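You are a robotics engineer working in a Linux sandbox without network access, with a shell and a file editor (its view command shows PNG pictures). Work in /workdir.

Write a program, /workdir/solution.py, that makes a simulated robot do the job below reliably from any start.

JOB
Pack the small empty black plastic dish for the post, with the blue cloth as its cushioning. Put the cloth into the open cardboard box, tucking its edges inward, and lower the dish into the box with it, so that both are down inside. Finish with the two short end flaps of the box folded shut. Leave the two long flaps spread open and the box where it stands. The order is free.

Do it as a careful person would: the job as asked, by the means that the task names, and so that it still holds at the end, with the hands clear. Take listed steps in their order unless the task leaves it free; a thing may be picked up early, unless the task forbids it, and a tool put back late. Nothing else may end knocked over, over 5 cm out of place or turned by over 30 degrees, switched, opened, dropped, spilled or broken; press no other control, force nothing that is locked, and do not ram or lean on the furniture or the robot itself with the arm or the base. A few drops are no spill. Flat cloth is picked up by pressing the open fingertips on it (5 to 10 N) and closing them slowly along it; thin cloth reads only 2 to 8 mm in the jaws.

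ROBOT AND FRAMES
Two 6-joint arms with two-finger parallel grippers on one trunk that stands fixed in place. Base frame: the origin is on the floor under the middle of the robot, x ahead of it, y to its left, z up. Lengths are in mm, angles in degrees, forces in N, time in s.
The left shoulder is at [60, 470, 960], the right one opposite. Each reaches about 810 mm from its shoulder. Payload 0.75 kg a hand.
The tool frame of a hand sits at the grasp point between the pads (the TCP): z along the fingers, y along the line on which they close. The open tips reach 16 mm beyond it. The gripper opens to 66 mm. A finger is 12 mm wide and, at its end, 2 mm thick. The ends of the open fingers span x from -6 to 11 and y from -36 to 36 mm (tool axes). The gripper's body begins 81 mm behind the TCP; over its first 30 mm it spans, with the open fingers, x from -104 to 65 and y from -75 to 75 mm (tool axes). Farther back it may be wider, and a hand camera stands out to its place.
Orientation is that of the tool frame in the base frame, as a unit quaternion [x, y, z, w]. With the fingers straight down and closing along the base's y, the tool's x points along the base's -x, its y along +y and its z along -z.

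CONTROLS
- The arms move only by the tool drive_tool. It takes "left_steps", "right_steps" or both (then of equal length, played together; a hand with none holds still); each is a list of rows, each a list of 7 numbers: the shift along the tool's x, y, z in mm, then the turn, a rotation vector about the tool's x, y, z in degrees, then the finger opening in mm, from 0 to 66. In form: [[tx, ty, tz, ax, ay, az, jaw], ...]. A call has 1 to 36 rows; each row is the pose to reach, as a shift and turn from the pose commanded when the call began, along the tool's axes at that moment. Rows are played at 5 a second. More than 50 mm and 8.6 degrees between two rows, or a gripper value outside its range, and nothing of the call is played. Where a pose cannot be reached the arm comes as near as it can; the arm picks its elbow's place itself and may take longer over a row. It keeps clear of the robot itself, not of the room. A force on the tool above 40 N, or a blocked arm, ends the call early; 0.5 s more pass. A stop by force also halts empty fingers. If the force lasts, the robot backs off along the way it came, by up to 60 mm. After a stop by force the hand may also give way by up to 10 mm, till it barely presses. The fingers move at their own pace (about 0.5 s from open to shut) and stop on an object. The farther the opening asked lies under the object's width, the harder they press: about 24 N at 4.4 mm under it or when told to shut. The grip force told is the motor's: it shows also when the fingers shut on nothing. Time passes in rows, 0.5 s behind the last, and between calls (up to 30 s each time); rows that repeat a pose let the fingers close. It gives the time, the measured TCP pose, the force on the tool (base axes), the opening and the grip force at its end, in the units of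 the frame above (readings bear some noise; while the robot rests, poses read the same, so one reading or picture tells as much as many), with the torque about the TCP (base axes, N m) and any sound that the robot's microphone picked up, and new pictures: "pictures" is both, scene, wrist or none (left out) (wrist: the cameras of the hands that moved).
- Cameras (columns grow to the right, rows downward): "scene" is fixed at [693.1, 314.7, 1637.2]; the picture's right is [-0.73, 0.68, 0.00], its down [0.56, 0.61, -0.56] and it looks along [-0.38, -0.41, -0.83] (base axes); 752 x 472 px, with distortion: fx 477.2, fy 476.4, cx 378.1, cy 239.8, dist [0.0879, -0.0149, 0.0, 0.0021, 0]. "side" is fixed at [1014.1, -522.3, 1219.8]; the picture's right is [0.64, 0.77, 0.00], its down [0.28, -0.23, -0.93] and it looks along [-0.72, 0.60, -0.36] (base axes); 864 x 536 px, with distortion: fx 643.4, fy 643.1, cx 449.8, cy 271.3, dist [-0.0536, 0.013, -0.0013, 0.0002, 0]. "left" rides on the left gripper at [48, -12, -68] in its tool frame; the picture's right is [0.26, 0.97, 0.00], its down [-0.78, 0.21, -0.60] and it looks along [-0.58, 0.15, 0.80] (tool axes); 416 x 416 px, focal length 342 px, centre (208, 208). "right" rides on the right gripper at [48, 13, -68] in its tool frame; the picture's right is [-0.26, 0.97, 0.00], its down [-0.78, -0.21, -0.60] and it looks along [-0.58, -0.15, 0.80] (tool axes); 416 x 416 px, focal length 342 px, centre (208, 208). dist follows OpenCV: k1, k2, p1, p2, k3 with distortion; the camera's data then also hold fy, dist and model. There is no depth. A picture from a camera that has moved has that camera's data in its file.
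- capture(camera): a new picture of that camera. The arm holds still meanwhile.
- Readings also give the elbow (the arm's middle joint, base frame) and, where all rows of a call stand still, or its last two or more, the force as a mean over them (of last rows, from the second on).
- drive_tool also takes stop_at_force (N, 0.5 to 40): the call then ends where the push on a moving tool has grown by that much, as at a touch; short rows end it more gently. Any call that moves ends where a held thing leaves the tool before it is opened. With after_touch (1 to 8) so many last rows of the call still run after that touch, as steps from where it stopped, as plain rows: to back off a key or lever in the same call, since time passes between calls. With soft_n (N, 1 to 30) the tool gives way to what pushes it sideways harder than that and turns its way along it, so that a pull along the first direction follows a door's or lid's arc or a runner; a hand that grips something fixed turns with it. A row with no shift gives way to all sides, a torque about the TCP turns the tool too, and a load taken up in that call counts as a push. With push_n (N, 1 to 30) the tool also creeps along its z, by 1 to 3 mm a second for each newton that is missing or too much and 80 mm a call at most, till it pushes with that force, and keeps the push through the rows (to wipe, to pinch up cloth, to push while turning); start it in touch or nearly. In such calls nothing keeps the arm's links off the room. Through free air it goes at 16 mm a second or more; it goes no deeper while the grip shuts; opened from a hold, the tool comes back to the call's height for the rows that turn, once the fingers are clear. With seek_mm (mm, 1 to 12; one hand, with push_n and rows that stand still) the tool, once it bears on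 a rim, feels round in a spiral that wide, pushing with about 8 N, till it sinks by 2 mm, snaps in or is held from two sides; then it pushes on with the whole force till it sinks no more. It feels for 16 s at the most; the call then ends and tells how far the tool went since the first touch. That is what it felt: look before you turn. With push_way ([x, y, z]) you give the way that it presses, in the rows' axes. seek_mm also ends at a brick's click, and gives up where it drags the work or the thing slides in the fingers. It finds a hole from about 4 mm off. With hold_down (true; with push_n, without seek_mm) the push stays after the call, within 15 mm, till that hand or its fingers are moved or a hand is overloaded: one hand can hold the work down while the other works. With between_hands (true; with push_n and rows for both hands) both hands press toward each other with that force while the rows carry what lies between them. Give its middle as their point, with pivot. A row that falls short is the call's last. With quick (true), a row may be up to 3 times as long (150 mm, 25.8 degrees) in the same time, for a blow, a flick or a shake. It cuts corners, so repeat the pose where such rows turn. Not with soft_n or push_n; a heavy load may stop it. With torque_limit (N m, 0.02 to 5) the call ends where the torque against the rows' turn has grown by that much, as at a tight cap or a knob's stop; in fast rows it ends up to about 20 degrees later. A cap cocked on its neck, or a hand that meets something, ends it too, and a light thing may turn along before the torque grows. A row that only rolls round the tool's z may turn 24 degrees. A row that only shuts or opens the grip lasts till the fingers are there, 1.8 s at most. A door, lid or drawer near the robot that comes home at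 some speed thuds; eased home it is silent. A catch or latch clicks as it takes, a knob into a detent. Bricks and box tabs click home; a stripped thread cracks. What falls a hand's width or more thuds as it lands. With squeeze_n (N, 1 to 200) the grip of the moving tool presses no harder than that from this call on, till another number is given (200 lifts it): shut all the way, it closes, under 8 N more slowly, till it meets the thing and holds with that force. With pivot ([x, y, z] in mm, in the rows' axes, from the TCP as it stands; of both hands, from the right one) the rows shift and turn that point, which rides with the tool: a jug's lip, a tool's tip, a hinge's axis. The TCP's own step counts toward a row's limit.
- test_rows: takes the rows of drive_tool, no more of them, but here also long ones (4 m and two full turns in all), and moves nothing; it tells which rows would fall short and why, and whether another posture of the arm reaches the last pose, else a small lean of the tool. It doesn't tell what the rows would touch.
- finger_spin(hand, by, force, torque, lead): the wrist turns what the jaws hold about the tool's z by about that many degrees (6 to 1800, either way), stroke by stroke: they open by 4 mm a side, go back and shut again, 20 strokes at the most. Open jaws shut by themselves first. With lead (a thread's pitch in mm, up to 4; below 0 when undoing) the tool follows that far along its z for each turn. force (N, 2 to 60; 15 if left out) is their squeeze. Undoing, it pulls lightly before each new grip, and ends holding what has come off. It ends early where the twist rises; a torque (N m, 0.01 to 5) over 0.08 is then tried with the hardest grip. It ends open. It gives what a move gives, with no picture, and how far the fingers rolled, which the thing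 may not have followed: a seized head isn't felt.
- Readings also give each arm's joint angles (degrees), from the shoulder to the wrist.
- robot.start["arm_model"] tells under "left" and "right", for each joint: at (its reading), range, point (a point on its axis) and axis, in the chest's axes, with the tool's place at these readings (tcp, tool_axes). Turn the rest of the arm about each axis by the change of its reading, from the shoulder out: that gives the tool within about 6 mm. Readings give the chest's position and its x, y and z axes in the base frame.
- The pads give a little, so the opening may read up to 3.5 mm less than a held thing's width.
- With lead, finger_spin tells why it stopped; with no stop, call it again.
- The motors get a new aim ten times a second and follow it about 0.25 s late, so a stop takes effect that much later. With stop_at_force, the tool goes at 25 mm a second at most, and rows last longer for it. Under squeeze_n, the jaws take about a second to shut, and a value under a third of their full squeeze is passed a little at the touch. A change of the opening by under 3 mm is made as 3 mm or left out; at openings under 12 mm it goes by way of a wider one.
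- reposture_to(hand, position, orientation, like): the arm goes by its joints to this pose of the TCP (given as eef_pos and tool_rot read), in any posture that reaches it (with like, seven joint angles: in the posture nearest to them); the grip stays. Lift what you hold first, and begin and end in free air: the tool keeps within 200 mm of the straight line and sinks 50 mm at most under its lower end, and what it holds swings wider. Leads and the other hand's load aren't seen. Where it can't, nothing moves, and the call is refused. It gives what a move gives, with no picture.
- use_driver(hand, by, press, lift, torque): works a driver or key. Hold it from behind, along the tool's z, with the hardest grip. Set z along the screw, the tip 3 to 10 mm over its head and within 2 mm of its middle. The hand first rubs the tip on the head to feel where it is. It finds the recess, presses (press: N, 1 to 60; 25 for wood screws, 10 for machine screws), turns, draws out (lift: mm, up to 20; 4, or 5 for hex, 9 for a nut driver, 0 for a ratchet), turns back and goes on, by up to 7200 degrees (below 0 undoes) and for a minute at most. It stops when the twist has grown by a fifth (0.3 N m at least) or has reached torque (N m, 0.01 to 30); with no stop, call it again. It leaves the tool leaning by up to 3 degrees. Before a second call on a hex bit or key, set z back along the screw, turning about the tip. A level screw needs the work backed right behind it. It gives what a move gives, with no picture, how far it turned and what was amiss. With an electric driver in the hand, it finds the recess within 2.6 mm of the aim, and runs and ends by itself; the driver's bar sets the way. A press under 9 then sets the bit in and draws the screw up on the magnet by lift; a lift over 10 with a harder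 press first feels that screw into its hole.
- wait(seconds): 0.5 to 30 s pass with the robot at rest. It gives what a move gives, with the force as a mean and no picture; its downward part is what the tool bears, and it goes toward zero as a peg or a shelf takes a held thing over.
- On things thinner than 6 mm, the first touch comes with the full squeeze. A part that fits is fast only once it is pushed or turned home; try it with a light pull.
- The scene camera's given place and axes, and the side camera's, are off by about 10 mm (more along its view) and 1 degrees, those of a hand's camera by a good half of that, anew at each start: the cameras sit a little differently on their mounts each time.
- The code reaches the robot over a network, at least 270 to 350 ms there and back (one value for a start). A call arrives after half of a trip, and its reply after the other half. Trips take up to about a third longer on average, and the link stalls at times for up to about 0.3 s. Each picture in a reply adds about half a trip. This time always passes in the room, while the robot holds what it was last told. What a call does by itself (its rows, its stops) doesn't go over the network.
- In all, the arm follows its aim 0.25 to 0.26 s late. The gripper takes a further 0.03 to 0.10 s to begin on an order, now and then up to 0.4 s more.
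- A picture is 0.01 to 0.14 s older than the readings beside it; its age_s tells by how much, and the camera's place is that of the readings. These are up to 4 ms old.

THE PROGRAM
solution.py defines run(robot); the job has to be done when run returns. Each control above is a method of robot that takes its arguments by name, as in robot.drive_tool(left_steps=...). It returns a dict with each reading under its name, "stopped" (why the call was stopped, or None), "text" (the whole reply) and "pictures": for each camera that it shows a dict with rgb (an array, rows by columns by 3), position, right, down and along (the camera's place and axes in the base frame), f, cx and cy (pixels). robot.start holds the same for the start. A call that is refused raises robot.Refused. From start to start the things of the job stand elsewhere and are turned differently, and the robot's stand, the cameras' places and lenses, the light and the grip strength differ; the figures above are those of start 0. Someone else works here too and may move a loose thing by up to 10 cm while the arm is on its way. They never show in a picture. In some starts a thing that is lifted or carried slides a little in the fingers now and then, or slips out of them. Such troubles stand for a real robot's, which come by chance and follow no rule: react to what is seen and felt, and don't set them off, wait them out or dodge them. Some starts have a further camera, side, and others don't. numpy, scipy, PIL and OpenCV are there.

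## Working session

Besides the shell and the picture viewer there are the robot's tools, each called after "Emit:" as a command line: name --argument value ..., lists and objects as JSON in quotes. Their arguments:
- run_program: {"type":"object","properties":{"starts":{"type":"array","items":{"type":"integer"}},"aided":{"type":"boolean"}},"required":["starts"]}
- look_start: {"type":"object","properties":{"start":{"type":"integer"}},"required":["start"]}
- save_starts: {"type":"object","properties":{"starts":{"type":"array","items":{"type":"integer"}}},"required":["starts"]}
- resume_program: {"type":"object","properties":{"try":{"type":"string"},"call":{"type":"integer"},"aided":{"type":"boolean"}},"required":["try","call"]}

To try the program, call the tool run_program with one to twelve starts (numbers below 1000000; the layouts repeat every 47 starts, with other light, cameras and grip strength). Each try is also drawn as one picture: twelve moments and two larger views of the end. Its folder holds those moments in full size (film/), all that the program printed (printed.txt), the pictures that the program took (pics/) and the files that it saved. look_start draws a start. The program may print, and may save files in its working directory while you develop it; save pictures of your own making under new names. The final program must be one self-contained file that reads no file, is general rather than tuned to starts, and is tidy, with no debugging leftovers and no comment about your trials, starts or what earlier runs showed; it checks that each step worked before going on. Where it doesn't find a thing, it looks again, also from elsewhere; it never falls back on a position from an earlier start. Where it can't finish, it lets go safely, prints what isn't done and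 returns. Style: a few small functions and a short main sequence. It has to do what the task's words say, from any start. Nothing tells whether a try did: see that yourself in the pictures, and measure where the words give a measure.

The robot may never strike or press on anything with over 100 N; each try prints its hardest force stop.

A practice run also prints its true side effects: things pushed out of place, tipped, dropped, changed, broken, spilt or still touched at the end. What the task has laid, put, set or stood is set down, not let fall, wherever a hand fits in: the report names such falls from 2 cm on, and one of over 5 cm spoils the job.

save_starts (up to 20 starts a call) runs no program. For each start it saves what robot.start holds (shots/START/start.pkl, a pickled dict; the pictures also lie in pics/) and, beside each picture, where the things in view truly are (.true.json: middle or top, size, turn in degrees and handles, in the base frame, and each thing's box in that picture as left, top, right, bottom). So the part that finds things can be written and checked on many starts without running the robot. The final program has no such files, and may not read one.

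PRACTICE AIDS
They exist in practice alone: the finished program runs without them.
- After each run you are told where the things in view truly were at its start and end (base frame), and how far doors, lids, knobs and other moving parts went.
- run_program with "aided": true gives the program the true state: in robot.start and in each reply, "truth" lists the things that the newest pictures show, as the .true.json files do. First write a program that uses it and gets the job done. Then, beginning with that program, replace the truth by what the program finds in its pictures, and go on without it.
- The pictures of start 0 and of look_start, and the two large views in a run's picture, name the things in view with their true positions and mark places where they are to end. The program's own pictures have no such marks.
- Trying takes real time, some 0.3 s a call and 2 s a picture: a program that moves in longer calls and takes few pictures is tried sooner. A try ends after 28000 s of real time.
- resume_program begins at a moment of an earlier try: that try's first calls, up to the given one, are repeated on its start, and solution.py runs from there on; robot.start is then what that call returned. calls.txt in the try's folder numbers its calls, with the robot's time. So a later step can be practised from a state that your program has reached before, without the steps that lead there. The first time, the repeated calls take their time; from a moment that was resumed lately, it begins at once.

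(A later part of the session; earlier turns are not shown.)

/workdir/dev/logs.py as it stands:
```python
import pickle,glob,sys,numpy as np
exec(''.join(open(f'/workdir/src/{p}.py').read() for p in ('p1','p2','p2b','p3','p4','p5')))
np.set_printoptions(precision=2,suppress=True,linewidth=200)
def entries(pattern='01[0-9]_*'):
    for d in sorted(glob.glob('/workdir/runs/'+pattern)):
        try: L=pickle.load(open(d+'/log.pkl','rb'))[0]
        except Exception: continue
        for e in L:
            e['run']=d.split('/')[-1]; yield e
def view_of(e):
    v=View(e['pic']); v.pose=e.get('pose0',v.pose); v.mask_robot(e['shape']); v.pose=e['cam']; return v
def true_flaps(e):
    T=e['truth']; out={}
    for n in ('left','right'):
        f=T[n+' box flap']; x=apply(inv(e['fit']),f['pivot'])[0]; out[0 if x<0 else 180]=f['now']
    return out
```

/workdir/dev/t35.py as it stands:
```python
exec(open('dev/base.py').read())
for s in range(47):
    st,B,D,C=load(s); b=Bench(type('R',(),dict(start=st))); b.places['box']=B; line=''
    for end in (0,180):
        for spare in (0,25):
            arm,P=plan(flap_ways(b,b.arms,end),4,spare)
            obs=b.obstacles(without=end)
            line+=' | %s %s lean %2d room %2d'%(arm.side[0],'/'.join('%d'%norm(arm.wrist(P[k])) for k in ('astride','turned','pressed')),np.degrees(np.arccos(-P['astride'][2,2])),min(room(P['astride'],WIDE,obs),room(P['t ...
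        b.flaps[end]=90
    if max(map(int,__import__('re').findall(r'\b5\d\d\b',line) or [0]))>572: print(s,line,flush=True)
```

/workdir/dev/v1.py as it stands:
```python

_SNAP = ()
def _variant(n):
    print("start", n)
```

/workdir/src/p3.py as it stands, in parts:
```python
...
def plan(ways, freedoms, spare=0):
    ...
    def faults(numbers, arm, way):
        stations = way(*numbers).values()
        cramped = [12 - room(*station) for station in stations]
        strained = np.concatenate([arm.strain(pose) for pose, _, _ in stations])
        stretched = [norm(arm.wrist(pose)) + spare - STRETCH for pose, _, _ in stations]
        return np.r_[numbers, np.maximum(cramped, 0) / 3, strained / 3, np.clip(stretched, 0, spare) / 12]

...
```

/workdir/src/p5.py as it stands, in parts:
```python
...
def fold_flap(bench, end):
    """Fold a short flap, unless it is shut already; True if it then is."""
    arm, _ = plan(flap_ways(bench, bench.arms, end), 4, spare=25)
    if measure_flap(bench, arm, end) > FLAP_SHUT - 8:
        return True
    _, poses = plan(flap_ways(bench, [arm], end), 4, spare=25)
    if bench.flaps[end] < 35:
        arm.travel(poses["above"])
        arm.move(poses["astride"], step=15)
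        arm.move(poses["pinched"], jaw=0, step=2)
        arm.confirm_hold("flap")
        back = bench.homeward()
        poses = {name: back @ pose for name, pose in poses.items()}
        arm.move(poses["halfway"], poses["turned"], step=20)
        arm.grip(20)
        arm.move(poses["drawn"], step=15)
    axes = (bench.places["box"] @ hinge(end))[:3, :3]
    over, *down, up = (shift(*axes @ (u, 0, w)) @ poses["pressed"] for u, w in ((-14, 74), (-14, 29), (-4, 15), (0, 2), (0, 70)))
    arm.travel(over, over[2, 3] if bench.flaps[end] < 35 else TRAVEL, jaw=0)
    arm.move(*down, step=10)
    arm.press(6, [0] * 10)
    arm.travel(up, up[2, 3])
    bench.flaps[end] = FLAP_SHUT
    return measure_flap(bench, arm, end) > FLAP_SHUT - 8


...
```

```bash
cd /workdir; sed -i 's/spare=25/spare=18/' src/p5.py; sed -i 's/for spare in (0,25)/for spare in (18,)/; s/>572: print/>560: print/' dev/t35.py; python3 dev/t35.py | head -30; dev/build.sh dev/key.py dev/v1.py dev/debug.py
```

```text
0  | l 560/515/538 lean 23 room 11 | r 568/455/511 lean 17 room 15
1  | r 573/498/522 lean 28 room 14 | r 441/569/480 lean 16 room 12
2  | l 548/583/553 lean  6 room 14 | l 560/500/532 lean 22 room 11
4  | r 583/451/531 lean 10 room 14 | r 423/554/460 lean  0 room 16
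5  | l 561/531/545 lean 21 room 11 | l 554/551/548 lean 18 room 12
6  | r 573/492/519 lean 26 room 13 | r 433/569/475 lean 14 room 14
7  | l 546/564/546 lean 14 room 12 | l 561/516/539 lean 23 room 11
8  | l 560/494/531 lean 21 room 12 | r 572/488/514 lean 24 room 15
9  | r 439/566/475 lean  3 room 15 | r 568/467/516 lean 19 room 13
11  | l 535/566/539 lean 10 room 13 | l 559/500/533 lean 21 room 12
12  | l 571/481/517 lean 23 room 14 | l 430/568/471 lean  8 room 14
13  | l 563/531/546 lean 24 room 11 | l 547/552/543 lean 19 room 12
14  | l 563/507/536 lean 24 room 11 | l 546/583/552 lean  9 room 13
15  | r 571/487/514 lean 24 room 15 | r 423/571/470 lean  8 room 13
17  | r 573/492/515 lean 25 room 15 | r 431/583/479 lean  3 room 15
18  | r 583/436/526 lean 12 room 14 | r 375/525/421 lean  2 room 15
20  | r 568/455/510 lean 19 room 13 | l 569/507/532 lean 29 room 11
24  | l 575/523/530 lean 35 room 13 | l 476/583/508 lean 22 room 12
26  | r 583/436/529 lean  6 room 15 | r 380/526/423 lean  2 room 15
31  | r 583/505/525 lean 28 room 14 | r 441/583/488 lean 16 room 13
32  | r 357/510/402 lean  0 room 16 | r 583/421/529 lean  6 room 14
35  | l 563/527/544 lean 24 room 11 | l 552/566/551 lean 16 room 12
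36  | l 552/553/547 lean 20 room 12 | l 564/535/548 lean 24 room 11
37  | l 574/529/537 lean 35 room 10 | l 491/569/515 lean 25 room 11
38  | l 512/564/522 lean  0 room 15 | l 557/476/524 lean 13 room 12
39  | l 566/552/556 lean 23 room 10 | r 385/527/427 lean  4 room 15
42  | r 439/569/479 lean 16 room 13 | r 573/498/521 lean 27 room 14
43  | l 573/553/559 lean 32 room  9 | l 555/556/551 lean 26 room 10
44  | r 583/431/527 lean 12 room 14 | r 370/522/415 lean  1 room 15
46  | l 535/566/539 lean  6 room 14 | l 557/497/531 lean 17 room 12
1135 solution.py
```

```bash
cd /workdir; sed -i 's/np.clip(stretched, 0, spare) \/ 12/np.maximum(stretched, 0) \/ 12/' src/p3.py; python3 dev/t35.py | awk '{print $1,$3,$4,$6,$10,$11,$13}' | tr '\n' ';'; dev/build.sh dev/key.py dev/v1.py dev/debug.py
```

```text
1 r 573/498/522 28 l 573/501/521 29;2 l 532/566/537 11 l 560/500/532 22;4 r 566/452/513 15 l 540/556/541 24;6 r 572/493/518 26 r 433/569/475 14;7 l 531/549/531 17 l 561/516/539 23;8 l 560/494/531 21 r 571/488/513 24;9 r 439/566/475 3 r 568/467/516 19;11 l 535/566/539 10 l 559/500/533 21;12 l 571/481/517 23 l 430/568/471 8;13 l 563/531/545 24 l 547/552/543 19;14 l 563/507/536 24 l 530/567/536 13;15 r 573/488/515 24 r 423/571/470 8;17 r 573/492/515 25 l 568/513/536 29;18 r 565/436/508 16 r 375/525/421 2;19 r 394/528/433 6 r 565/442/512 13;20 r 568/455/510 19 l 569/507/532 29;24 l 575/523/531 36 l 465/570/499 25;26 r 564/434/509 12 r 380/526/423 2;31 l 496/546/517 32 r 438/576/486 20;34 r 398/528/435 4 r 563/437/511 11;35 l 563/527/544 24 l 538/551/537 19;36 l 552/553/547 20 l 563/535/548 24;37 l 574/529/536 35 l 491/569/515 25;39 r 565/438/510 12 r 385/527/427 4;42 r 439/569/479 16 l 567/517/540 29;43 l 568/547/554 31 l 559/560/555 26;44 r 564/431/507 15 r 370/522/415 1;46 l 535/566/539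 6 l 557/497/531 17;1135 solution.py
```

Emit:
run_program --starts '[121,144,145,146,147,149,150,151,152,165,172,184]' --aided true

```text
start 121: the program ran to its end; ended at 189 s after 75 calls; force stops 0; side effects: none; picture: runs/025_start121/film.png
truly, at the start (base frame, mm): wiping cloth middle [608.0, -214.0, 764.0], its own corners [[593.0, -24.0, 764.0], [424.0, -221.0, 765.0], [620.0, -395.0, 764.0], [790.0, -198.0, 765.0]], 100% lying open; box top [410.0, -49.0, 767.0], turned 137.0 degrees; small plastic tub middle [539.0, 48.0, 780.0], turned 51.0 degrees; left box flap middle [494.0, -129.0, 870.0], turned to -30.0 degrees (shut 90.0, open -12.0); right box flap middle [326.0, 30.0, 870.0], turned to -30.0 degrees (shut 90.0, open -12.0); front box flap middle [466.0, 10.0, 854.0], turned to -80.0 degrees (shut 90.0, open -12.0); rear box flap middle [354.0, -109.0, 854.0], turned to -80.0 degrees (shut 90.0, open -12.0); open cardboard box middle [410.0, -49.0, 804.0], turned 137.0 degrees
truly, at the end (base frame, mm): wiping cloth middle [416.0, -65.0, 786.0], its own corners [[390.0, -20.0, 770.0], [429.0, -119.0, 771.0], [466.0, -118.0, 772.0], [384.0, -11.0, 770.0]], 27% lying open; box top [411.0, -53.0, 767.0], turned 133.0 degrees; small plastic tub middle [411.0, -36.0, 813.0], turned 38.0 degrees; left box flap middle [461.0, -108.0, 848.0], turned to 90.0 degrees (shut 90.0, open -12.0); right box flap middle [361.0, 1.0, 848.0], turned to 90.0 degrees (shut 90.0, open -12.0); rear box flap middle [351.0, -109.0, 854.0], turned to -80.0 degrees (shut 90.0, open -12.0)
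truly, parts that move: left box flap turns from 90 (shut) to -12 (open) degrees: -30 at the start, -30.1 to 90 on the way, 90 at the end; right box flap turns from 90 (shut) to -12 (open) degrees: -30 at the start, -30.1 to 90 on the way, 90 at the end; front box flap turns from 90 (shut) to -12 (open) degrees: -80 at the start, -80 to -80 on the way, -80 at the end; rear box flap turns from 90 (shut) to -12 (open) degrees: -80 at the start, -80 to -80 on the way, -80 at the end

start 144: the program ran to its end; ended at 194 s after 78 calls; force stops 0; side effects: none; picture: runs/025_start144/film.png
truly, at the start (base frame, mm): wiping cloth middle [573.0, -250.0, 764.0], its own corners [[558.0, -59.0, 764.0], [388.0, -256.0, 765.0], [585.0, -430.0, 764.0], [755.0, -234.0, 765.0]], 100% lying open; box top [419.0, -45.0, 767.0], turned -41.0 degrees; small plastic tub middle [569.0, 49.0, 780.0], turned 25.0 degrees; left box flap middle [331.0, 30.0, 870.0], turned to -30.0 degrees (shut 90.0, open -12.0); right box flap middle [506.0, -121.0, 870.0], turned to -30.0 degrees (shut 90.0, open -12.0); front box flap middle [365.0, -107.0, 854.0], turned to -80.0 degrees (shut 90.0, open -12.0); rear box flap middle [472.0, 17.0, 854.0], turned to -80.0 degrees (shut 90.0, open -12.0); open cardboard box middle [419.0, -45.0, 804.0], turned -41.0 degrees
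truly, at the end (base frame, mm): wiping cloth middle [425.0, -48.0, 783.0], its own corners [[445.0, -114.0, 770.0], [359.0, -2.0, 770.0], [350.0, -46.0, 770.0], [418.0, -113.0, 771.0]], 28% lying open; small plastic tub middle [424.0, -43.0, 814.0], turned 49.0 degrees; left box flap middle [365.0, 4.0, 848.0], turned to 90.0 degrees (shut 90.0, open -12.0); right box flap middle [475.0, -95.0, 848.0], turned to 90.0 degrees (shut 90.0, open -12.0); front box flap middle [365.0, -106.0, 854.0], turned to -80.0 degrees (shut 90.0, open -12.0)
truly, parts that move: left box flap turns from 90 (shut) to -12 (open) degrees: -30 at the start, -30.1 to 90 on the way, 90 at the end; right box flap turns from 90 (shut) to -12 (open) degrees: -30 at the start, -30.1 to 90 on the way, 90 at the end; front box flap turns from 90 (shut) to -12 (open) degrees: -80 at the start, -80 to -80 on the way, -80 at the end; rear box flap turns from 90 (shut) to -12 (open) degrees: -80 at the start, -80 to -80 on the way, -80 at the end

start 145: the program ran to its end; ended at 202 s after 78 calls; force stops 0; side effects: none; picture: runs/025_start145/film.png
truly, at the start (base frame, mm): wiping cloth middle [573.0, -250.0, 764.0], its own corners [[558.0, -59.0, 764.0], [388.0, -256.0, 765.0], [585.0, -430.0, 764.0], [755.0, -234.0, 765.0]], 100% lying open; box top [386.0, -85.0, 767.0], turned -161.0 degrees; small plastic tub middle [542.0, 96.0, 780.0], turned -29.0 degrees; left box flap middle [495.0, -46.0, 870.0], turned to -30.0 degrees (shut 90.0, open -12.0); right box flap middle [277.0, -123.0, 870.0], turned to -30.0 degrees (shut 90.0, open -12.0); rear box flap middle [413.0, -162.0, 854.0], turned to -80.0 degrees (shut 90.0, open -12.0); front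 box flap middle [359.0, -7.0, 854.0], turned to -80.0 degrees (shut 90.0, open -12.0); open cardboard box middle [386.0, -85.0, 804.0], turned -161.0 degrees
truly, at the end (base frame, mm): wiping cloth middle [388.0, -83.0, 786.0], its own corners [[381.0, -98.0, 769.0], [446.0, -42.0, 770.0], [450.0, -33.0, 770.0], [322.0, -54.0, 770.0]], 27% lying open; box top [392.0, -85.0, 767.0], turned -161.0 degrees; small plastic tub middle [372.0, -82.0, 822.0], turned -65.0 degrees; left box flap middle [462.0, -61.0, 848.0], turned to 90.0 degrees (shut 90.0, open -12.0); right box flap middle [322.0, -109.0, 848.0], turned to 90.0 degrees (shut 90.0, open -12.0); rear box flap middle [419.0, -163.0, 854.0], turned to -80.0 degrees (shut 90.0, open -12.0)
truly, parts that move: left box flap turns from 90 (shut) to -12 (open) degrees: -30 at the start, -30.3 to 90 on the way, 90 at the end; right box flap turns from 90 (shut) to -12 (open) degrees: -30 at the start, -30.1 to 90 on the way, 90 at the end; rear box flap turns from 90 (shut) to -12 (open) degrees: -80 at the start, -80 to -80 on the way, -80 at the end; front box flap turns from 90 (shut) to -12 (open) degrees: -80 at the start, -80 to -80 on the way, -80 at the end

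start 146: the program ran to its end; ended at 184 s after 76 calls; force stops 0; side effects: none; picture: runs/025_start146/film.png
truly, at the start (base frame, mm): wiping cloth middle [573.0, -179.0, 764.0], its own corners [[558.0, 12.0, 764.0], [388.0, -186.0, 765.0], [585.0, -360.0, 764.0], [755.0, -163.0, 765.0]], 100% lying open; box top [367.0, -60.0, 767.0], turned 35.0 degrees; small plastic tub middle [548.0, 111.0, 780.0], turned 171.0 degrees; left box flap middle [272.0, -126.0, 870.0], turned to -30.0 degrees (shut 90.0, open -12.0); right box flap middle [462.0, 6.0, 870.0], turned to -30.0 degrees (shut 90.0, open -12.0); front box flap middle [414.0, -127.0, 854.0], turned to -80.0 degrees (shut 90.0, open -12.0); rear box flap middle [320.0, 7.0, 854.0], turned to -80.0 degrees (shut 90.0, open -12.0); open cardboard box middle [367.0, -60.0, 804.0], turned 35.0 degrees
truly, at the end (base frame, mm): wiping cloth middle [352.0, -77.0, 783.0], its own corners [[358.0, -80.0, 769.0], [368.0, -114.0, 793.0], [449.0, -58.0, 801.0], [441.0, -84.0, 771.0]], 26% lying open; box top [367.0, -75.0, 767.0], turned 35.0 degrees; small plastic tub middle [363.0, -82.0, 814.0], turned 125.0 degrees; left box flap middle [306.0, -117.0, 848.0], turned to 90.0 degrees (shut 90.0, open -12.0); right box flap middle [427.0, -32.0, 848.0], turned to 90.0 degrees (shut 90.0, open -12.0); front box flap middle [414.0, -142.0, 854.0], turned to -80.0 degrees (shut 90.0, open -12.0)
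truly, parts that move: left box flap turns from 90 (shut) to -12 (open) degrees: -30 at the start, -30.1 to 90 on the way, 90 at the end; right box flap turns from 90 (shut) to -12 (open) degrees: -30 at the start, -30.2 to 90 on the way, 90 at the end; front box flap turns from 90 (shut) to -12 (open) degrees: -80 at the start, -80 to -80 on the way, -80 at the end; rear box flap turns from 90 (shut) to -12 (open) degrees: -80 at the start, -80 to -80 on the way, -80 at the end

start 147: the program ran to its end; ended at 228 s after 83 calls; force stops 0; side effects: none; picture: runs/025_start147/film.png
truly, at the start (base frame, mm): wiping cloth middle [608.0, -214.0, 764.0], its own corners [[593.0, -24.0, 764.0], [424.0, -221.0, 765.0], [620.0, -395.0, 764.0], [790.0, -198.0, 765.0]], 100% lying open; box top [418.0, -53.0, 767.0], turned -159.0 degrees; small plastic tub middle [624.0, 67.0, 780.0], turned 83.0 degrees; left box flap middle [526.0, -12.0, 870.0], turned to -30.0 degrees (shut 90.0, open -12.0); right box flap middle [310.0, -95.0, 870.0], turned to -30.0 degrees (shut 90.0, open -12.0); rear box flap middle [447.0, -129.0, 854.0], turned to -80.0 degrees (shut 90.0, open -12.0); front box flap middle [389.0, 23.0, 854.0], turned to -80.0 degrees (shut 90.0, open -12.0); open cardboard box middle [418.0, -53.0, 804.0], turned -159.0 degrees
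truly, at the end (base frame, mm): wiping cloth middle [441.0, -48.0, 783.0], its own corners [[352.0, -133.0, 770.0], [508.0, -7.0, 770.0], [504.0, 2.0, 770.0], [367.0, -80.0, 770.0]], 29% lying open; small plastic tub middle [425.0, -69.0, 815.0], turned 112.0 degrees; left box flap middle [498.0, -30.0, 848.0], turned to 90.0 degrees (shut 90.0, open -12.0); right box flap middle [359.0, -79.0, 848.0], turned to 90.0 degrees (shut 90.0, open -12.0); rear box flap middle [455.0, -132.0, 854.0], turned to -80.0 degrees (shut 90.0, open -12.0)
truly, parts that move: left box flap turns from 90 (shut) to -12 (open) degrees: -30 at the start, -30.2 to 90 on the way, 90 at the end; right box flap turns from 90 (shut) to -12 (open) degrees: -30 at the start, -30.1 to 90 on the way, 90 at the end; rear box flap turns from 90 (shut) to -12 (open) degrees: -80 at the start, -80 to -80 on the way, -80 at the end; front box flap turns from 90 (shut) to -12 (open) degrees: -80 at the start, -80 to -80 on the way, -80 at the end

start 149: the program ran to its end; ended at 197 s after 77 calls; force stops 0; side effects: none; picture: runs/025_start149/film.png
truly, at the start (base frame, mm): wiping cloth middle [573.0, -179.0, 764.0], its own corners [[558.0, 12.0, 764.0], [388.0, -186.0, 765.0], [585.0, -360.0, 764.0], [755.0, -163.0, 765.0]], 100% lying open; box top [355.0, -30.0, 767.0], turned 51.0 degrees; small plastic tub middle [493.0, 91.0, 780.0], turned -126.0 degrees; left box flap middle [281.0, -119.0, 870.0], turned to -30.0 degrees (shut 90.0, open -12.0); right box flap middle [428.0, 60.0, 870.0], turned to -30.0 degrees (shut 90.0, open -12.0); rear box flap middle [292.0, 22.0, 854.0], turned to -80.0 degrees (shut 90.0, open -12.0); front box flap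 middle [418.0, -82.0, 854.0], turned to -80.0 degrees (shut 90.0, open -12.0); open cardboard box middle [355.0, -30.0, 804.0], turned 51.0 degrees
truly, at the end (base frame, mm): wiping cloth middle [361.0, -24.0, 782.0], its own corners [[390.0, 34.0, 770.0], [389.0, 30.0, 777.0], [363.0, -67.0, 770.0], [310.0, -134.0, 772.0]], 30% lying open; small plastic tub middle [366.0, -39.0, 814.0], turned -41.0 degrees; left box flap middle [301.0, -93.0, 848.0], turned to 90.0 degrees (shut 90.0, open -12.0); right box flap middle [398.0, 19.0, 848.0], turned to 90.0 degrees (shut 90.0, open -12.0); front box flap middle [411.0, -91.0, 854.0], turned to -80.0 degrees (shut 90.0, open -12.0)
truly, parts that move: left box flap turns from 90 (shut) to -12 (open) degrees: -30 at the start, -30.1 to 90 on the way, 90 at the end; right box flap turns from 90 (shut) to -12 (open) degrees: -30 at the start, -30.1 to 90 on the way, 90 at the end; rear box flap turns from 90 (shut) to -12 (open) degrees: -80 at the start, -80 to -80 on the way, -80 at the end; front box flap turns from 90 (shut) to -12 (open) degrees: -80 at the start, -80 to -80 on the way, -80 at the end

start 150: the program ran to its end; ended at 215 s after 81 calls; force stops 0; side effects: none; picture: runs/025_start150/film.png
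truly, at the start (base frame, mm): wiping cloth middle [608.0, -214.0, 764.0], its own corners [[593.0, -24.0, 764.0], [424.0, -221.0, 765.0], [620.0, -395.0, 764.0], [790.0, -198.0, 765.0]], 100% lying open; box top [394.0, -64.0, 767.0], turned 16.0 degrees; small plastic tub middle [623.0, 91.0, 780.0], turned -105.0 degrees; left box flap middle [283.0, -97.0, 870.0], turned to -30.0 degrees (shut 90.0, open -12.0); right box flap middle [505.0, -32.0, 870.0], turned to -30.0 degrees (shut 90.0, open -12.0); rear box flap middle [371.0, 14.0, 854.0], turned to -80.0 degrees (shut 90.0, open -12.0); front box flap middle [417.0, -143.0, 854.0], turned to -80.0 degrees (shut 90.0, open -12.0); open cardboard box middle [394.0, -64.0, 804.0], turned 16.0 degrees
truly, at the end (base frame, mm): wiping cloth middle [399.0, -64.0, 785.0], its own corners [[449.0, -25.0, 770.0], [303.0, -91.0, 770.0], [322.0, -120.0, 777.0], [487.0, -81.0, 774.0]], 26% lying open; small plastic tub middle [401.0, -52.0, 816.0], turned -75.0 degrees; left box flap middle [325.0, -81.0, 848.0], turned to 90.0 degrees (shut 90.0, open -12.0); right box flap middle [469.0, -47.0, 849.0], turned to 90.0 degrees (shut 90.0, open -12.0); front box flap middle [416.0, -143.0, 854.0], turned to -80.0 degrees (shut 90.0, open -12.0)
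truly, parts that move: left box flap turns from 90 (shut) to -12 (open) degrees: -30 at the start, -30.1 to 90 on the way, 90 at the end; right box flap turns from 90 (shut) to -12 (open) degrees: -30 at the start, -30.2 to 90 on the way, 90 at the end; rear box flap turns from 90 (shut) to -12 (open) degrees: -80 at the start, -80 to -80 on the way, -80 at the end; front box flap turns from 90 (shut) to -12 (open) degrees: -80 at the start, -80 to -80 on the way, -80 at the end

start 151: the program ran to its end; ended at 201 s after 79 calls; force stops 0; side effects: none; picture: runs/025_start151/film.png
truly, at the start (base frame, mm): wiping cloth middle [573.0, -179.0, 764.0], its own corners [[558.0, 12.0, 764.0], [388.0, -186.0, 765.0], [585.0, -360.0, 764.0], [755.0, -163.0, 765.0]], 100% lying open; box top [379.0, 3.0, 767.0], turned 45.0 degrees; small plastic tub middle [542.0, 115.0, 780.0], turned -103.0 degrees; left box flap middle [296.0, -78.0, 870.0], turned to -30.0 degrees (shut 90.0, open -12.0); right box flap middle [462.0, 84.0, 870.0], turned to -30.0 degrees (shut 90.0, open -12.0); rear box flap middle [322.0, 61.0, 854.0], turned to -80.0 degrees (shut 90.0, open -12.0); front box flap middle [436.0, -56.0, 854.0], turned to -80.0 degrees (shut 90.0, open -12.0); open cardboard box middle [379.0, 3.0, 804.0], turned 45.0 degrees
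truly, at the end (base frame, mm): wiping cloth middle [389.0, -8.0, 785.0], its own corners [[364.0, 29.0, 770.0], [299.0, -53.0, 777.0], [326.0, -79.0, 793.0], [449.0, -9.0, 771.0]], 30% lying open; box top [389.0, -4.0, 767.0], turned 47.0 degrees; small plastic tub middle [407.0, -2.0, 809.0], turned -41.0 degrees; left box flap middle [339.0, -58.0, 848.0], turned to 90.0 degrees (shut 90.0, open -12.0); right box flap middle [439.0, 51.0, 848.0], turned to 90.0 degrees (shut 90.0, open -12.0); rear box flap middle [329.0, 52.0, 854.0], turned to -80.0 degrees (shut 90.0, open -12.0)
truly, parts that move: left box flap turns from 90 (shut) to -12 (open) degrees: -30 at the start, -30.1 to 90 on the way, 90 at the end; right box flap turns from 90 (shut) to -12 (open) degrees: -30 at the start, -30.2 to 90 on the way, 90 at the end; rear box flap turns from 90 (shut) to -12 (open) degrees: -80 at the start, -80 to -80 on the way, -80 at the end; front box flap turns from 90 (shut) to -12 (open) degrees: -80 at the start, -80 to -80 on the way, -80 at the end

start 152: the program ran to its end; ended at 181 s after 76 calls; force stops 0; side effects: none; picture: runs/025_start152/film.png
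truly, at the start (base frame, mm): wiping cloth middle [573.0, -179.0, 764.0], its own corners [[558.0, 12.0, 764.0], [388.0, -186.0, 765.0], [585.0, -360.0, 764.0], [755.0, -163.0, 765.0]], 100% lying open; box top [375.0, -23.0, 767.0], turned -131.0 degrees; small plastic tub middle [500.0, 153.0, 780.0], turned 150.0 degrees; left box flap middle [451.0, 65.0, 870.0], turned to -30.0 degrees (shut 90.0, open -12.0); right box flap middle [299.0, -110.0, 870.0], turned to -30.0 degrees (shut 90.0, open -12.0); front box flap middle [313.0, 31.0, 854.0], turned to -80.0 degrees (shut 90.0, open -12.0); rear box flap middle [437.0, -76.0, 854.0], turned to -80.0 degrees (shut 90.0, open -12.0); open cardboard box middle [375.0, -23.0, 804.0], turned -131.0 degrees
truly, at the end (base frame, mm): wiping cloth middle [375.0, -10.0, 784.0], its own corners [[434.0, 69.0, 770.0], [430.0, 57.0, 770.0], [319.0, -60.0, 773.0], [370.0, -69.0, 770.0]], 29% lying open; small plastic tub middle [390.0, -21.0, 815.0], turned 144.0 degrees; left box flap middle [424.0, 46.0, 848.0], turned to 90.0 degrees (shut 90.0, open -12.0); right box flap middle [337.0, -74.0, 849.0], turned to 89.3 degrees (shut 90.0, open -12.0); front box flap middle [314.0, 34.0, 854.0], turned to -80.0 degrees (shut 90.0, open -12.0)
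truly, parts that move: left box flap turns from 90 (shut) to -12 (open) degrees: -30 at the start, -30.1 to 90 on the way, 90 at the end; right box flap turns from 90 (shut) to -12 (open) degrees: -30 at the start, -30.1 to 90 on the way, 89.3 at the end; front box flap turns from 90 (shut) to -12 (open) degrees: -80 at the start, -80 to -80 on the way, -80 at the end; rear box flap turns from 90 (shut) to -12 (open) degrees: -80 at the start, -80 to -80 on the way, -80 at the end

start 165: the program ran to its end; ended at 191 s after 73 calls; force stops 0; side effects: none; picture: runs/025_start165/film.png
truly, at the start (base frame, mm): wiping cloth middle [682.0, 128.0, 764.0], its own corners [[536.0, 253.0, 764.0], [556.0, -7.0, 765.0], [818.0, 9.0, 764.0], [799.0, 268.0, 765.0]], 100% lying open; box top [472.0, 23.0, 767.0], turned 87.0 degrees; small plastic tub middle [583.0, 354.0, 780.0], turned -73.0 degrees; left box flap middle [465.0, -93.0, 870.0], turned to -30.0 degrees (shut 90.0, open -12.0); right box flap middle [479.0, 139.0, 870.0], turned to -30.0 degrees (shut 90.0, open -12.0); rear box flap middle [390.0, 28.0, 854.0], turned to -80.0 degrees (shut 90.0, open -12.0); front box flap middle [554.0, 18.0, 854.0], turned to -80.0 degrees (shut 90.0, open -12.0); open cardboard box middle [472.0, 23.0, 804.0], turned 87.0 degrees
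truly, at the end (base frame, mm): wiping cloth middle [474.0, 33.0, 786.0], its own corners [[436.0, 125.0, 779.0], [479.0, -18.0, 770.0], [503.0, -74.0, 774.0], [468.0, 69.0, 769.0]], 29% lying open; box top [470.0, 26.0, 767.0], turned 88.0 degrees; small plastic tub middle [462.0, 23.0, 818.0], turned 178.0 degrees; left box flap middle [468.0, -48.0, 848.0], turned to 90.0 degrees (shut 90.0, open -12.0); right box flap middle [472.0, 99.0, 848.0], turned to 90.0 degrees (shut 90.0, open -12.0)
truly, parts that move: left box flap turns from 90 (shut) to -12 (open) degrees: -30 at the start, -30.1 to 90 on the way, 90 at the end; right box flap turns from 90 (shut) to -12 (open) degrees: -30 at the start, -30.2 to 90 on the way, 90 at the end; rear box flap turns from 90 (shut) to -12 (open) degrees: -80 at the start, -80 to -80 on the way, -80 at the end; front box flap turns from 90 (shut) to -12 (open) degrees: -80 at the start, -80 to -80 on the way, -80 at the end

start 172: the program ran to its end; ended at 222 s after 82 calls; force stops 0; side effects: none; picture: runs/025_start172/film.png
truly, at the start (base frame, mm): wiping cloth middle [608.0, -214.0, 764.0], its own corners [[593.0, -24.0, 764.0], [424.0, -221.0, 765.0], [620.0, -395.0, 764.0], [790.0, -198.0, 765.0]], 100% lying open; box top [424.0, -49.0, 767.0], turned -118.0 degrees; small plastic tub middle [577.0, 57.0, 780.0], turned -143.0 degrees; left box flap middle [478.0, 54.0, 870.0], turned to -30.0 degrees (shut 90.0, open -12.0); right box flap middle [369.0, -151.0, 870.0], turned to -30.0 degrees (shut 90.0, open -12.0); front box flap middle [351.0, -10.0, 854.0], turned to -80.0 degrees (shut 90.0, open -12.0); open cardboard box middle [424.0, -49.0, 804.0], turned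 -118.0 degrees; rear box flap middle [496.0, -87.0, 854.0], turned to -80.0 degrees (shut 90.0, open -12.0)
truly, at the end (base frame, mm): wiping cloth middle [413.0, -47.0, 784.0], its own corners [[417.0, -8.0, 769.0], [334.0, -110.0, 787.0], [373.0, -132.0, 770.0], [457.0, 13.0, 769.0]], 30% lying open; box top [425.0, -50.0, 767.0], turned -118.0 degrees; small plastic tub middle [437.0, -52.0, 807.0], turned -26.0 degrees; left box flap middle [460.0, 16.0, 848.0], turned to 90.0 degrees (shut 90.0, open -12.0); right box flap middle [390.0, -115.0, 848.0], turned to 90.0 degrees (shut 90.0, open -12.0)
truly, parts that move: left box flap turns from 90 (shut) to -12 (open) degrees: -30 at the start, -30.3 to 90 on the way, 90 at the end; right box flap turns from 90 (shut) to -12 (open) degrees: -30 at the start, -30.1 to 90 on the way, 90 at the end; front box flap turns from 90 (shut) to -12 (open) degrees: -80 at the start, -80 to -80 on the way, -80 at the end; rear box flap turns from 90 (shut) to -12 (open) degrees: -80 at the start, -80 to -80 on the way, -80 at the end

start 184: the program ran to its end; ended at 192 s after 76 calls; force stops 0; side effects: none; picture: runs/025_start184/film.png
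truly, at the start (base frame, mm): wiping cloth middle [644.0, -179.0, 764.0], its own corners [[629.0, 12.0, 764.0], [459.0, -185.0, 765.0], [656.0, -360.0, 764.0], [826.0, -163.0, 765.0]], 100% lying open; small plastic tub middle [562.0, 145.0, 780.0], turned -135.0 degrees; left box flap middle [388.0, -122.0, 870.0], turned to -30.0 degrees (shut 90.0, open -12.0); right box flap middle [553.0, 40.0, 870.0], turned to -30.0 degrees (shut 90.0, open -12.0); rear box flap middle [413.0, 17.0, 854.0], turned to -80.0 degrees (shut 90.0, open -12.0); open cardboard box middle [471.0, -41.0, 804.0], turned 45.0 degrees; front box flap middle [528.0, -99.0, 854.0], turned to -80.0 degrees (shut 90.0, open -12.0)
truly, at the end (base frame, mm): wiping cloth middle [466.0, -42.0, 784.0], its own corners [[494.0, 6.0, 769.0], [395.0, -107.0, 770.0], [441.0, -151.0, 779.0], [532.0, 10.0, 769.0]], 30% lying open; small plastic tub middle [479.0, -54.0, 815.0], turned 140.0 degrees; left box flap middle [423.0, -100.0, 848.0], turned to 90.0 degrees (shut 90.0, open -12.0); right box flap middle [526.0, 7.0, 848.0], turned to 90.0 degrees (shut 90.0, open -12.0)
truly, parts that move: left box flap turns from 90 (shut) to -12 (open) degrees: -30 at the start, -30.1 to 90 on the way, 90 at the end; right box flap turns from 90 (shut) to -12 (open) degrees: -30 at the start, -30.2 to 90 on the way, 90 at the end; rear box flap turns from 90 (shut) to -12 (open) degrees: -80 at the start, -80 to -80 on the way, -80 at the end; front box flap turns from 90 (shut) to -12 (open) degrees: -80 at the start, -80 to -80 on the way, -80 at the end
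```

```bash
cd /workdir; cp -r src src_bak_025; for d in runs/025_*; do python3 dev/tl.py $d | awk 'NR==1{printf "%s ", $1} /!!/{printf "%s ", substr($0,1,90)} {l=$0} END{print l}'; grep -c REJECTED $d/printed.txt | grep -v '^0'; done; grep -h 'expected 90.0 reads' runs/025_*/printed.txt | awk '{print $6}' | sort -n | uniq -c | tr '\n' ' '; grep -h 'expected -30.0 reads' runs/025_*/printed.txt | awk '{print $6}' | sort -n | uniq -c | tr '\n' ' '; ls runs/025_start145/film; python3 dev/tl.py runs/025_start145 runs/025_start146
```

```text
025_start121     #73r:travel b(1,-4,-4) f90/90 d(12,-12) top857 t22 c832
025_start144     #76r:travel b(1,0,-1) f90/90 d(2,4) top844 t9 c816
1
025_start145     #76r:travel b(6,0,0) f90/90 d(18,-9) top851 t8 c809
025_start146     #74l:travel b(0,-15,0) f90/90 d(-7,-3) top840 t6 c810
025_start147     #81r:travel b(10,-2,-2) f90/90 d(7,12) top856 t19 c811
025_start149     #75r:travel b(-6,-7,-2) f90/90 d(10,-14) top847 t11 c816
025_start150     #79r:travel b(3,0,-3) f90/90 d(7,11) top847 t11 c841
025_start151     #77l:travel b(10,-7,2) f90/90 d(14,-12) top831 t3 c842
025_start152     #74l:travel b(5,9,5) f90/89 d(0,12) top846 t19 c814
025_start165     #71l:travel b(-2,3,1) f90/90 d(-3,8) top845 t9 c841
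025_start172     #80r:travel b(1,-1,0) f90/90 d(-4,12) top845 t23 c828
025_start184     #74l:travel b(3,-6,1) f90/90 d(-2,-8) top844 t16 c831
      1 88      23 90       1 -30      22 -28       1 -26 00_0s.png
01_10s.png
02_23s.png
03_49s.png
04_61s.png
05_75s.png
06_88s.png
07_109s.png
08_127s.png
09_153s.png
10_172s.png
11_202s.png
025_start145 start None
    #22r:travel b(0,0,0) f-30/-30 c845
    #42r:travel b(0,0,0) f-30/-30 d(11,-9) top849 t5 c810
    #49l:travel b(0,0,0) f-30/-30 d(13,-10) top847 t6 c809
    #61l:travel b(4,1,1) f-30/90 d(15,-11) top851 t8 c809
    #76r:travel b(6,0,0) f90/90 d(18,-9) top851 t8 c809
025_start146 start None
    #21r:travel b(6,-4,-3) f-30/-30 c824
    #41r:travel b(6,-4,-3) f-30/-30 d(-10,-3) top840 t4 c810
    #48l:travel b(6,-4,-3) f-30/-30 d(-10,-3) top841 t6 c810
    #60l:travel b(12,-1,0) f90/-30 d(-8,-4) top841 t6 c811
    #74l:travel b(0,-15,0) f90/90 d(-7,-3) top840 t6 c810
```

View /workdir/runs/025_start145/film.png

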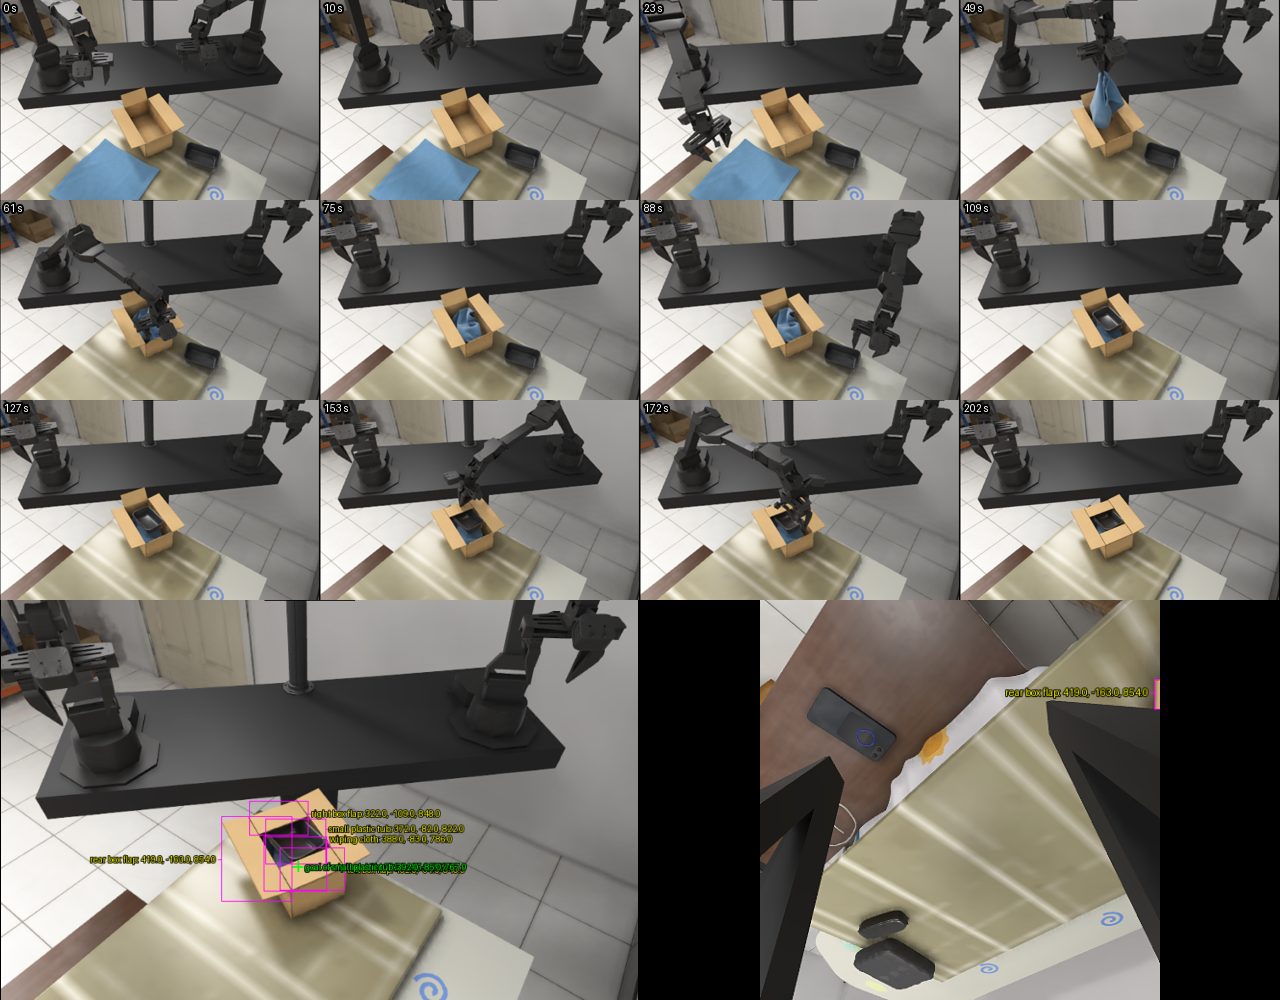

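```bash
cd /workdir; for f in v2 v3 v4 v5 v6 v7 e1 e2 e3 e4; do echo "=== $f"; head -c 1300 dev/$f.py; echo; done
```

```text
=== v2

_SNAP = ("release", "lay_cloth")
STARTS = [0, 2, 5, 7, 9, 10, 13, 15, 16, 19, 3, 26]
VARS = [dict(FACE=180, ENTRY=0, BACK=-50), dict(FACE=180, ENTRY=-20, BACK=-85), dict(FACE=0, ENTRY=-30, BACK=-70)]
def _variant(n):
    V = VARS[STARTS.index(n) % len(VARS)]; globals().update(V)
    print("start", n, V)
def fold_flaps(bench): pass
_cw = cloth_ways
def cloth_ways(*a):
    return _cw(*a)

=== v3

_SNAP = ("release",)
STARTS = [0, 2, 5, 7, 9, 10, 13, 4, 16, 21, 43, 26]
LONG = (-45, 245), (10, 220), (55, 180), (85, 135), (82, 72)
VARS = [dict(FACE=0, ENTRY=-30, BACK=-75, LAYING=LONG, TAIL=0), dict(FACE=0, ENTRY=-30, BACK=-75, LAYING=LONG, INSET=16, TAIL=12), dict(FACE=90, ENTRY=-30, BACK=-75, TAIL=0)]
def _variant(n):
    V = VARS[STARTS.index(n) % len(VARS)]; globals().update(V)
    print("start", n, "variant", STARTS.index(n) % len(VARS))
def fold_flaps(bench): pass
def cloth_in_box(bench, _n=[0]): _n[0] += 1; return float(_n[0] > 1)
_B = []
_bi = Bench.__init__
def _bi2(s, r): _bi(s, r); _B.append(s)
Bench.__init__ = _bi2
_pl0 = plan
def plan(ways, n):
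    global SEAT
    r = _pl0(ways, n)
    if "laid" in r[1]: SEAT = -TAIL * np.sign(apply(inv(_B[0].places["box"]), r[1]["laid"][:3, 3])[0])
    return r
_lc = lay_cloth
def lay_cloth(bench): bench.search("box"); _lc(bench)

=== v4

_SNAP = ("release",)
_F = {}
def _variant(n):
    _F["when"] = n % 6
    print("start", n, "cloth slips at", _F["when"])
_follow = Arm.follow
def _follow2(s, poses, jaw=None):
    names = []; f = __import__("sys")._getframe(1)
    while f: names.append(f.f_code.co_name); f = f.f_back
    if "lay_cloth" in names and s.holds() and not _F.get("done"):
        _F["k"] = _F.get("k", 0) + 1
        call, share = {0: (2, 0.35), 1: (2, 0.75), 2: (3, 0.2), 3: (3, 0.42), 4: (3, 0.72), 5: (4, 0.99)}[_F["when"]]
        if _F["k"] == call:
            _F["done"] = True; m = max(int(len(poses) * share), 1)
            _follow(s, poses[:m], jaw); print("INJECT slip"); s.grip(25); s.grip(0)
            if poses[m:]: _follow(s, poses[m:], jaw)
            return
    _follow(s, poses, jaw)
Arm.follow = _follow2
def pack_dish(bench): pass
def fold_flaps(bench): pass

=== v5

_SNAP = ("release", "tuck_cloth")
_F = {}
def _variant(n):
    _F["when"] = {12: (-30, 85), 13: (40, -90), 14: (105, 0), 15: (-120, 10), 16: (95, 55), 17: (20, 85), 0: (0, 62), 1: (0, -70)}[n]
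    print("start", n, "cloth let go at", _F["when"])
_binit = Bench.__init__
def _binit2(s, r): _binit(s, r); _F["b"] = s
Bench.__init__ = _binit2
_follow = Arm.follow
def _follow2(s, poses, jaw=None):
    names = []; f = __import__("sys")._getframe(1)
    while f: names.append(f.f_code.co_name); f = f.f_back
    if "lay_cloth" in names and s.holds() and not _F.get("done"):
        _F["k"] = _F.get("k", 0) + 1
        if _F["k"] == 3:
            _F["done"] = True
            s.move(shift(*_F["b"].places["box"][:3, :3] @ (*_F["when"], 0)) @ s.pose()); s.robot.wait(seconds=2)
            print("INJECT slip"); s.grip(25); s.grip(0); raise Mishap("injected")
    _follow(s, poses, jaw)
Arm.follow = _follow2
def pack_dish(bench): pass
def fold_flaps(bench): pass

=== v6

_SNAP = ("release", "settle")
def _variant(n):
    print("start", n)
def settle(bench):
    arm = bench.nearest_arm("box")
    bench.inspect(arm, "box")
    d, b = _T["small plastic tub"], _T["open cardboard box"]
    where = np.subtract(d["centre"], b["centre"])[:2] + bench.places["box"][:2, 3]
    obstacles = bench.obstacles()
    def way(yaw, pitch, tilt):
        at = shift(*where, d["centre"][2] - 10) @ turn(Z, bearing(bench.places["box"][:, 0]) + yaw) @ turn([12 * tilt, 12 * pitch, 0]) @ DOWN @ shift(z=-TIP)
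        return {"above": (arm.eased(shift(z=110) @ at), 0, obstacles), "middle": (at, 0, obstacles), "deep": (shift(z=-22) @ at, 0, obstacles)}
    _, poses = plan([(arm, partial(way, yaw)) for yaw in range(0, 360, 90)], 2)
    arm.travel(poses["above"], jaw=0)
    arm.move(poses["middle"], step=15)
    arm.press(14, [0] * 16)
    arm.move(poses["above"], step=15)
_pack_dish = pack_dish
def pack_dish(bench):
    _pack_dish(bench)
    settle(bench)

=== v7

_SNAP = ("bed_dish",)
def _variant(n):
    print("start", n)

=== e1
def run(robot):
    g = Rig(robot)
    cloth = np.array(g.truth['wiping cloth']['centre']); box = g.truth['open cardboard box']; bc=np.array(box['centre'])
    h='right'
    g.go('left',[250,330,1080],down(0))
    p=[cloth[0],cloth[1],950]; g.go(h,p,auto(h,p))
    p=[cloth[0],cloth[1],800]; R=auto(h,p)
    g.go(h,p,R,pictures='both')
    rep=g.go(h,[cloth[0],cloth[1],765],R,step=5,stop_at_force=6)
    print(rep['text'])
    rep=g.drive(h,[[0,0,0,0,0,0,66]]*8,push_n=7,pictures='both')
    print(rep['text'])
    rep=g.drive(h,[[0,0,0,0,0,0,float(j)] for j in np.linspace(62,0,16)]+[[0,0,0,0,0,0,0]]*2,push_n=7,pictures='both')
    print(rep['text'])
    g.jaw[h]=0
    p=[cloth[0],cloth[1],880];g.go(h,p,auto(h,p),step=20,pictures='both')
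    p=[cloth[0],cloth[1],1100];rep=g.go(h,p,auto(h,p),step=30,pictures='both')
    print(rep['text']); print(g.truth['wiping cloth'])
    p=[bc[0],bc[1],1100];rep=g.go(h,p,auto(h,p),step=30,pictures='both')
    for z in (1000,940,880,820):
        p=[bc[0],bc[1],z];rep=g.go(h,p,auto(h,p),step=15,pictures='both');print(g.truth['wiping cloth'])
    g.go(h,jaw=30)
    p=[bc[0],bc[1],1000];rep=g.go(h,p,auto(h,p),step=25,pictures='both');print(g.truth['wiping cloth'])
    rep=robot.capture(camera='side'); print(rep.keys(), rep['text'])

=== e2
def run(robot):
    g = Rig(robot)
    box = g.truth['open cardboard box']; bc=np.array(box['centre']); tub=np.array(g.truth['small plastic tub']['centre'])
    log=[]
    for h,o,park in (('right','left',[250,380,1080]),('left','right',[250,-380,1080])):
        g.go(o,park,down(0))
        p=np.array([bc[0]-40,bc[1]+(-60 if h=='right' else 60),1050]); R=auto(h,p)
        t=time.time();rep=g.take(robot.reposture_to(hand=h,position=list(map(float,p)),orientation=list(map(float,Rot.from_matrix(R).as_quat()))))
        print('reposture',p,rep['text'],time.time()-t)
        cp,cR=p,R
        rad=(bc-SH[h]);rad[2]=0;rad/=np.linalg.norm(rad);tan=np.array([-rad[1],rad[0],0])
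        def to(q,Q,step=40,pic='wrist',hold=0):
            nonlocal cp,cR
            q=np.array(q,float)
            w=Rot.from_matrix(cR.T@Q).as_rotvec(degrees=True)
            n=int(max(1,np.ceil(np.linalg.norm(q-cp)/step),np.ceil(np.linalg.norm(w)/8)))
            rows=[[*map(float,cR.T@(q-cp)*i/n),*map(float,w*i/n),66] for i in range(1,n+1)]
            rows+=[rows[-1]]*hold
            rep=g.take(robot.drive_tool(**{h+'_steps':rows},pictures=pic))
            cp,cR=q,Q
            e=g.pos(h)-cp
            print(h,'cmd',cp,'err r,t,z',np.array([e@rad,e@tan,e[2]]),'rot',Rot.from_matrix(g.rot(h)@cR.T).as_rotv
=== e3
def run(robot):
    g = Rig(robot); a=g.right
    g.left.sync([250,380,1080],down(0))
    name='right box flap'
    def frame():
        f=g.truth[name];piv=np.array(f['pivot']);bc=np.array(g.truth['open cardboard box']['centre']);return piv,unit((bc-piv)*[1,1,0])
    piv,u=frame();v=np.cross(UP,u)
    def pose(th,r,lean=0,side=0):
        d=u*np.sin(np.radians(th))+UP*np.cos(np.radians(th));n=np.cross(v,d)
        z=-d;y=-n;R=np.array([np.cross(y,z),y,z]).T@turn([0,1,0],lean)
        return piv+d*r-n*1.5+n*side-16*R[:,2],R
    p,R=pose(0,90);print(R)
    a.sync(p,R);a.go(*pose(0,70,side=-12),60,pictures='both');g.tell()
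    a.go(*pose(0,12,side=-12),60,step=15,pictures='both');g.tell()
    a.path([(*pose(0,12,side=-12*j/60),j) for j in (50,40,30,20,10,0)],pictures='both');g.tell()
    a.path([(*pose(t,12),0) for t in (5,10,15,20)],pictures='both');g.tell()
    a.path([(*pose(t,12),0) for t in (25,30,35,40)],pictures='both');g.tell()
    a.go(*pose(40,12,side=-6),25,pictures='both');g.tell()
    a.go(*pose(40,75,side=-6),25,pictures='both');g.tell()
    piv,u=frame()
    R=down(19);at=lambda U,W: piv+u*U+UP*W-16*R[:,2]
    a.go(at(20,70),R,0);a.go(at(20,28),step=8,pictures='scene');g.tell()
    a.go(at(30,15),step=6,pictures='scene');g.tell()
    for W in (2,-6,-14,-22):
        
=== e4
def run(robot):
    g = Rig(robot); a=g.left; log=[]
    d=g.truth['small plastic tub'];c=np.array(d['centre'])
    g.right.sync([250,-380,1080],down(0))
    a.sync(c+[-60,40,200],a.auto(c+[-60,40,200]))
    rad=unit((c-a.shoulder)*[1,1,0])
    for back,z,lean,roll in [(100,980,0,0),(60,900,0,0),(30,850,0,0),(0,850,0,45),(0,850,0,-45),(60,860,20,0),(100,830,35,0)]:
        p=c-rad*back;p[2]=z
        log.append(a.go(p,a.auto(p,roll,lean),pictures='wrist'))
    a.go([450,200,1050],a.auto([450,200,1050]));a.go([300,350,1080],down(0))
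    b=g.right
    cam=robot.start['pictures']['side'];v=cam['position']-np.array([600,-200,1030]);yaw=np.degrees(np.arctan2(v[1],v[0]))
    for y,j in((0,66),(0,0),(90,0),(-90,66)):
        b.sync([560,-250,1000],down(yaw+y));b.go(jaw=j);log.append((b.read(),g.cap('side')))
    pickle.dump(log,open('log.pkl','wb'))
```

```bash
cd /workdir/dev; cat beds.py; python3 beds.py '025_*'
```

```text
from logs import *
import itertools
# rectified top views of the box: after the cloth, after the dish
rows=[]
def top(e):
    v=view_of(e); g=np.stack(np.broadcast_arrays(np.arange(-135,135,1.)[None,:],np.arange(85,-85,-1.)[:,None],45.),-1)
    P=v.project(apply(e['fit'],g)).astype(np.float32)
    return cv2.remap(e['pic']['rgb'][...,::-1].copy(),P,None,cv2.INTER_LINEAR)
for run,es in itertools.groupby(entries(sys.argv[1]),lambda e:e['run']):
    a=b=None
    for e in es:
        if not(e.get('box') and 'fit' in e): continue
        T=e['truth']; c=norm(np.subtract(T['wiping cloth']['centre'],T['open cardboard box']['centre'])[:2])<80; d=norm(np.subtract(T['small plastic tub']['centre'],T['open cardboard box']['centre'])[:2])<80
        if c and not d: a=e
        if d and b is None: b=e
    ims=[top(e) if e else np.zeros((170,270,3),np.uint8) for e in (a,b)]
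    t=b['truth']['small plastic tub'] if b else None
    im=np.hstack(ims); cv2.putText(im,run[9:]+(f" top{t['foot_top_z'][1]:.0f} t{t['tilt']}" if t else ''),(4,16),0,.55,(0,0,255),2); rows.append(im)
while len(rows)%3: rows.append(rows[0]*0)
cv2.imwrite('/workdir/dev/beds.png',np.vstack([np.hstack(rows[i:i+3]) for i in range(0,len(rows),3)]))
```

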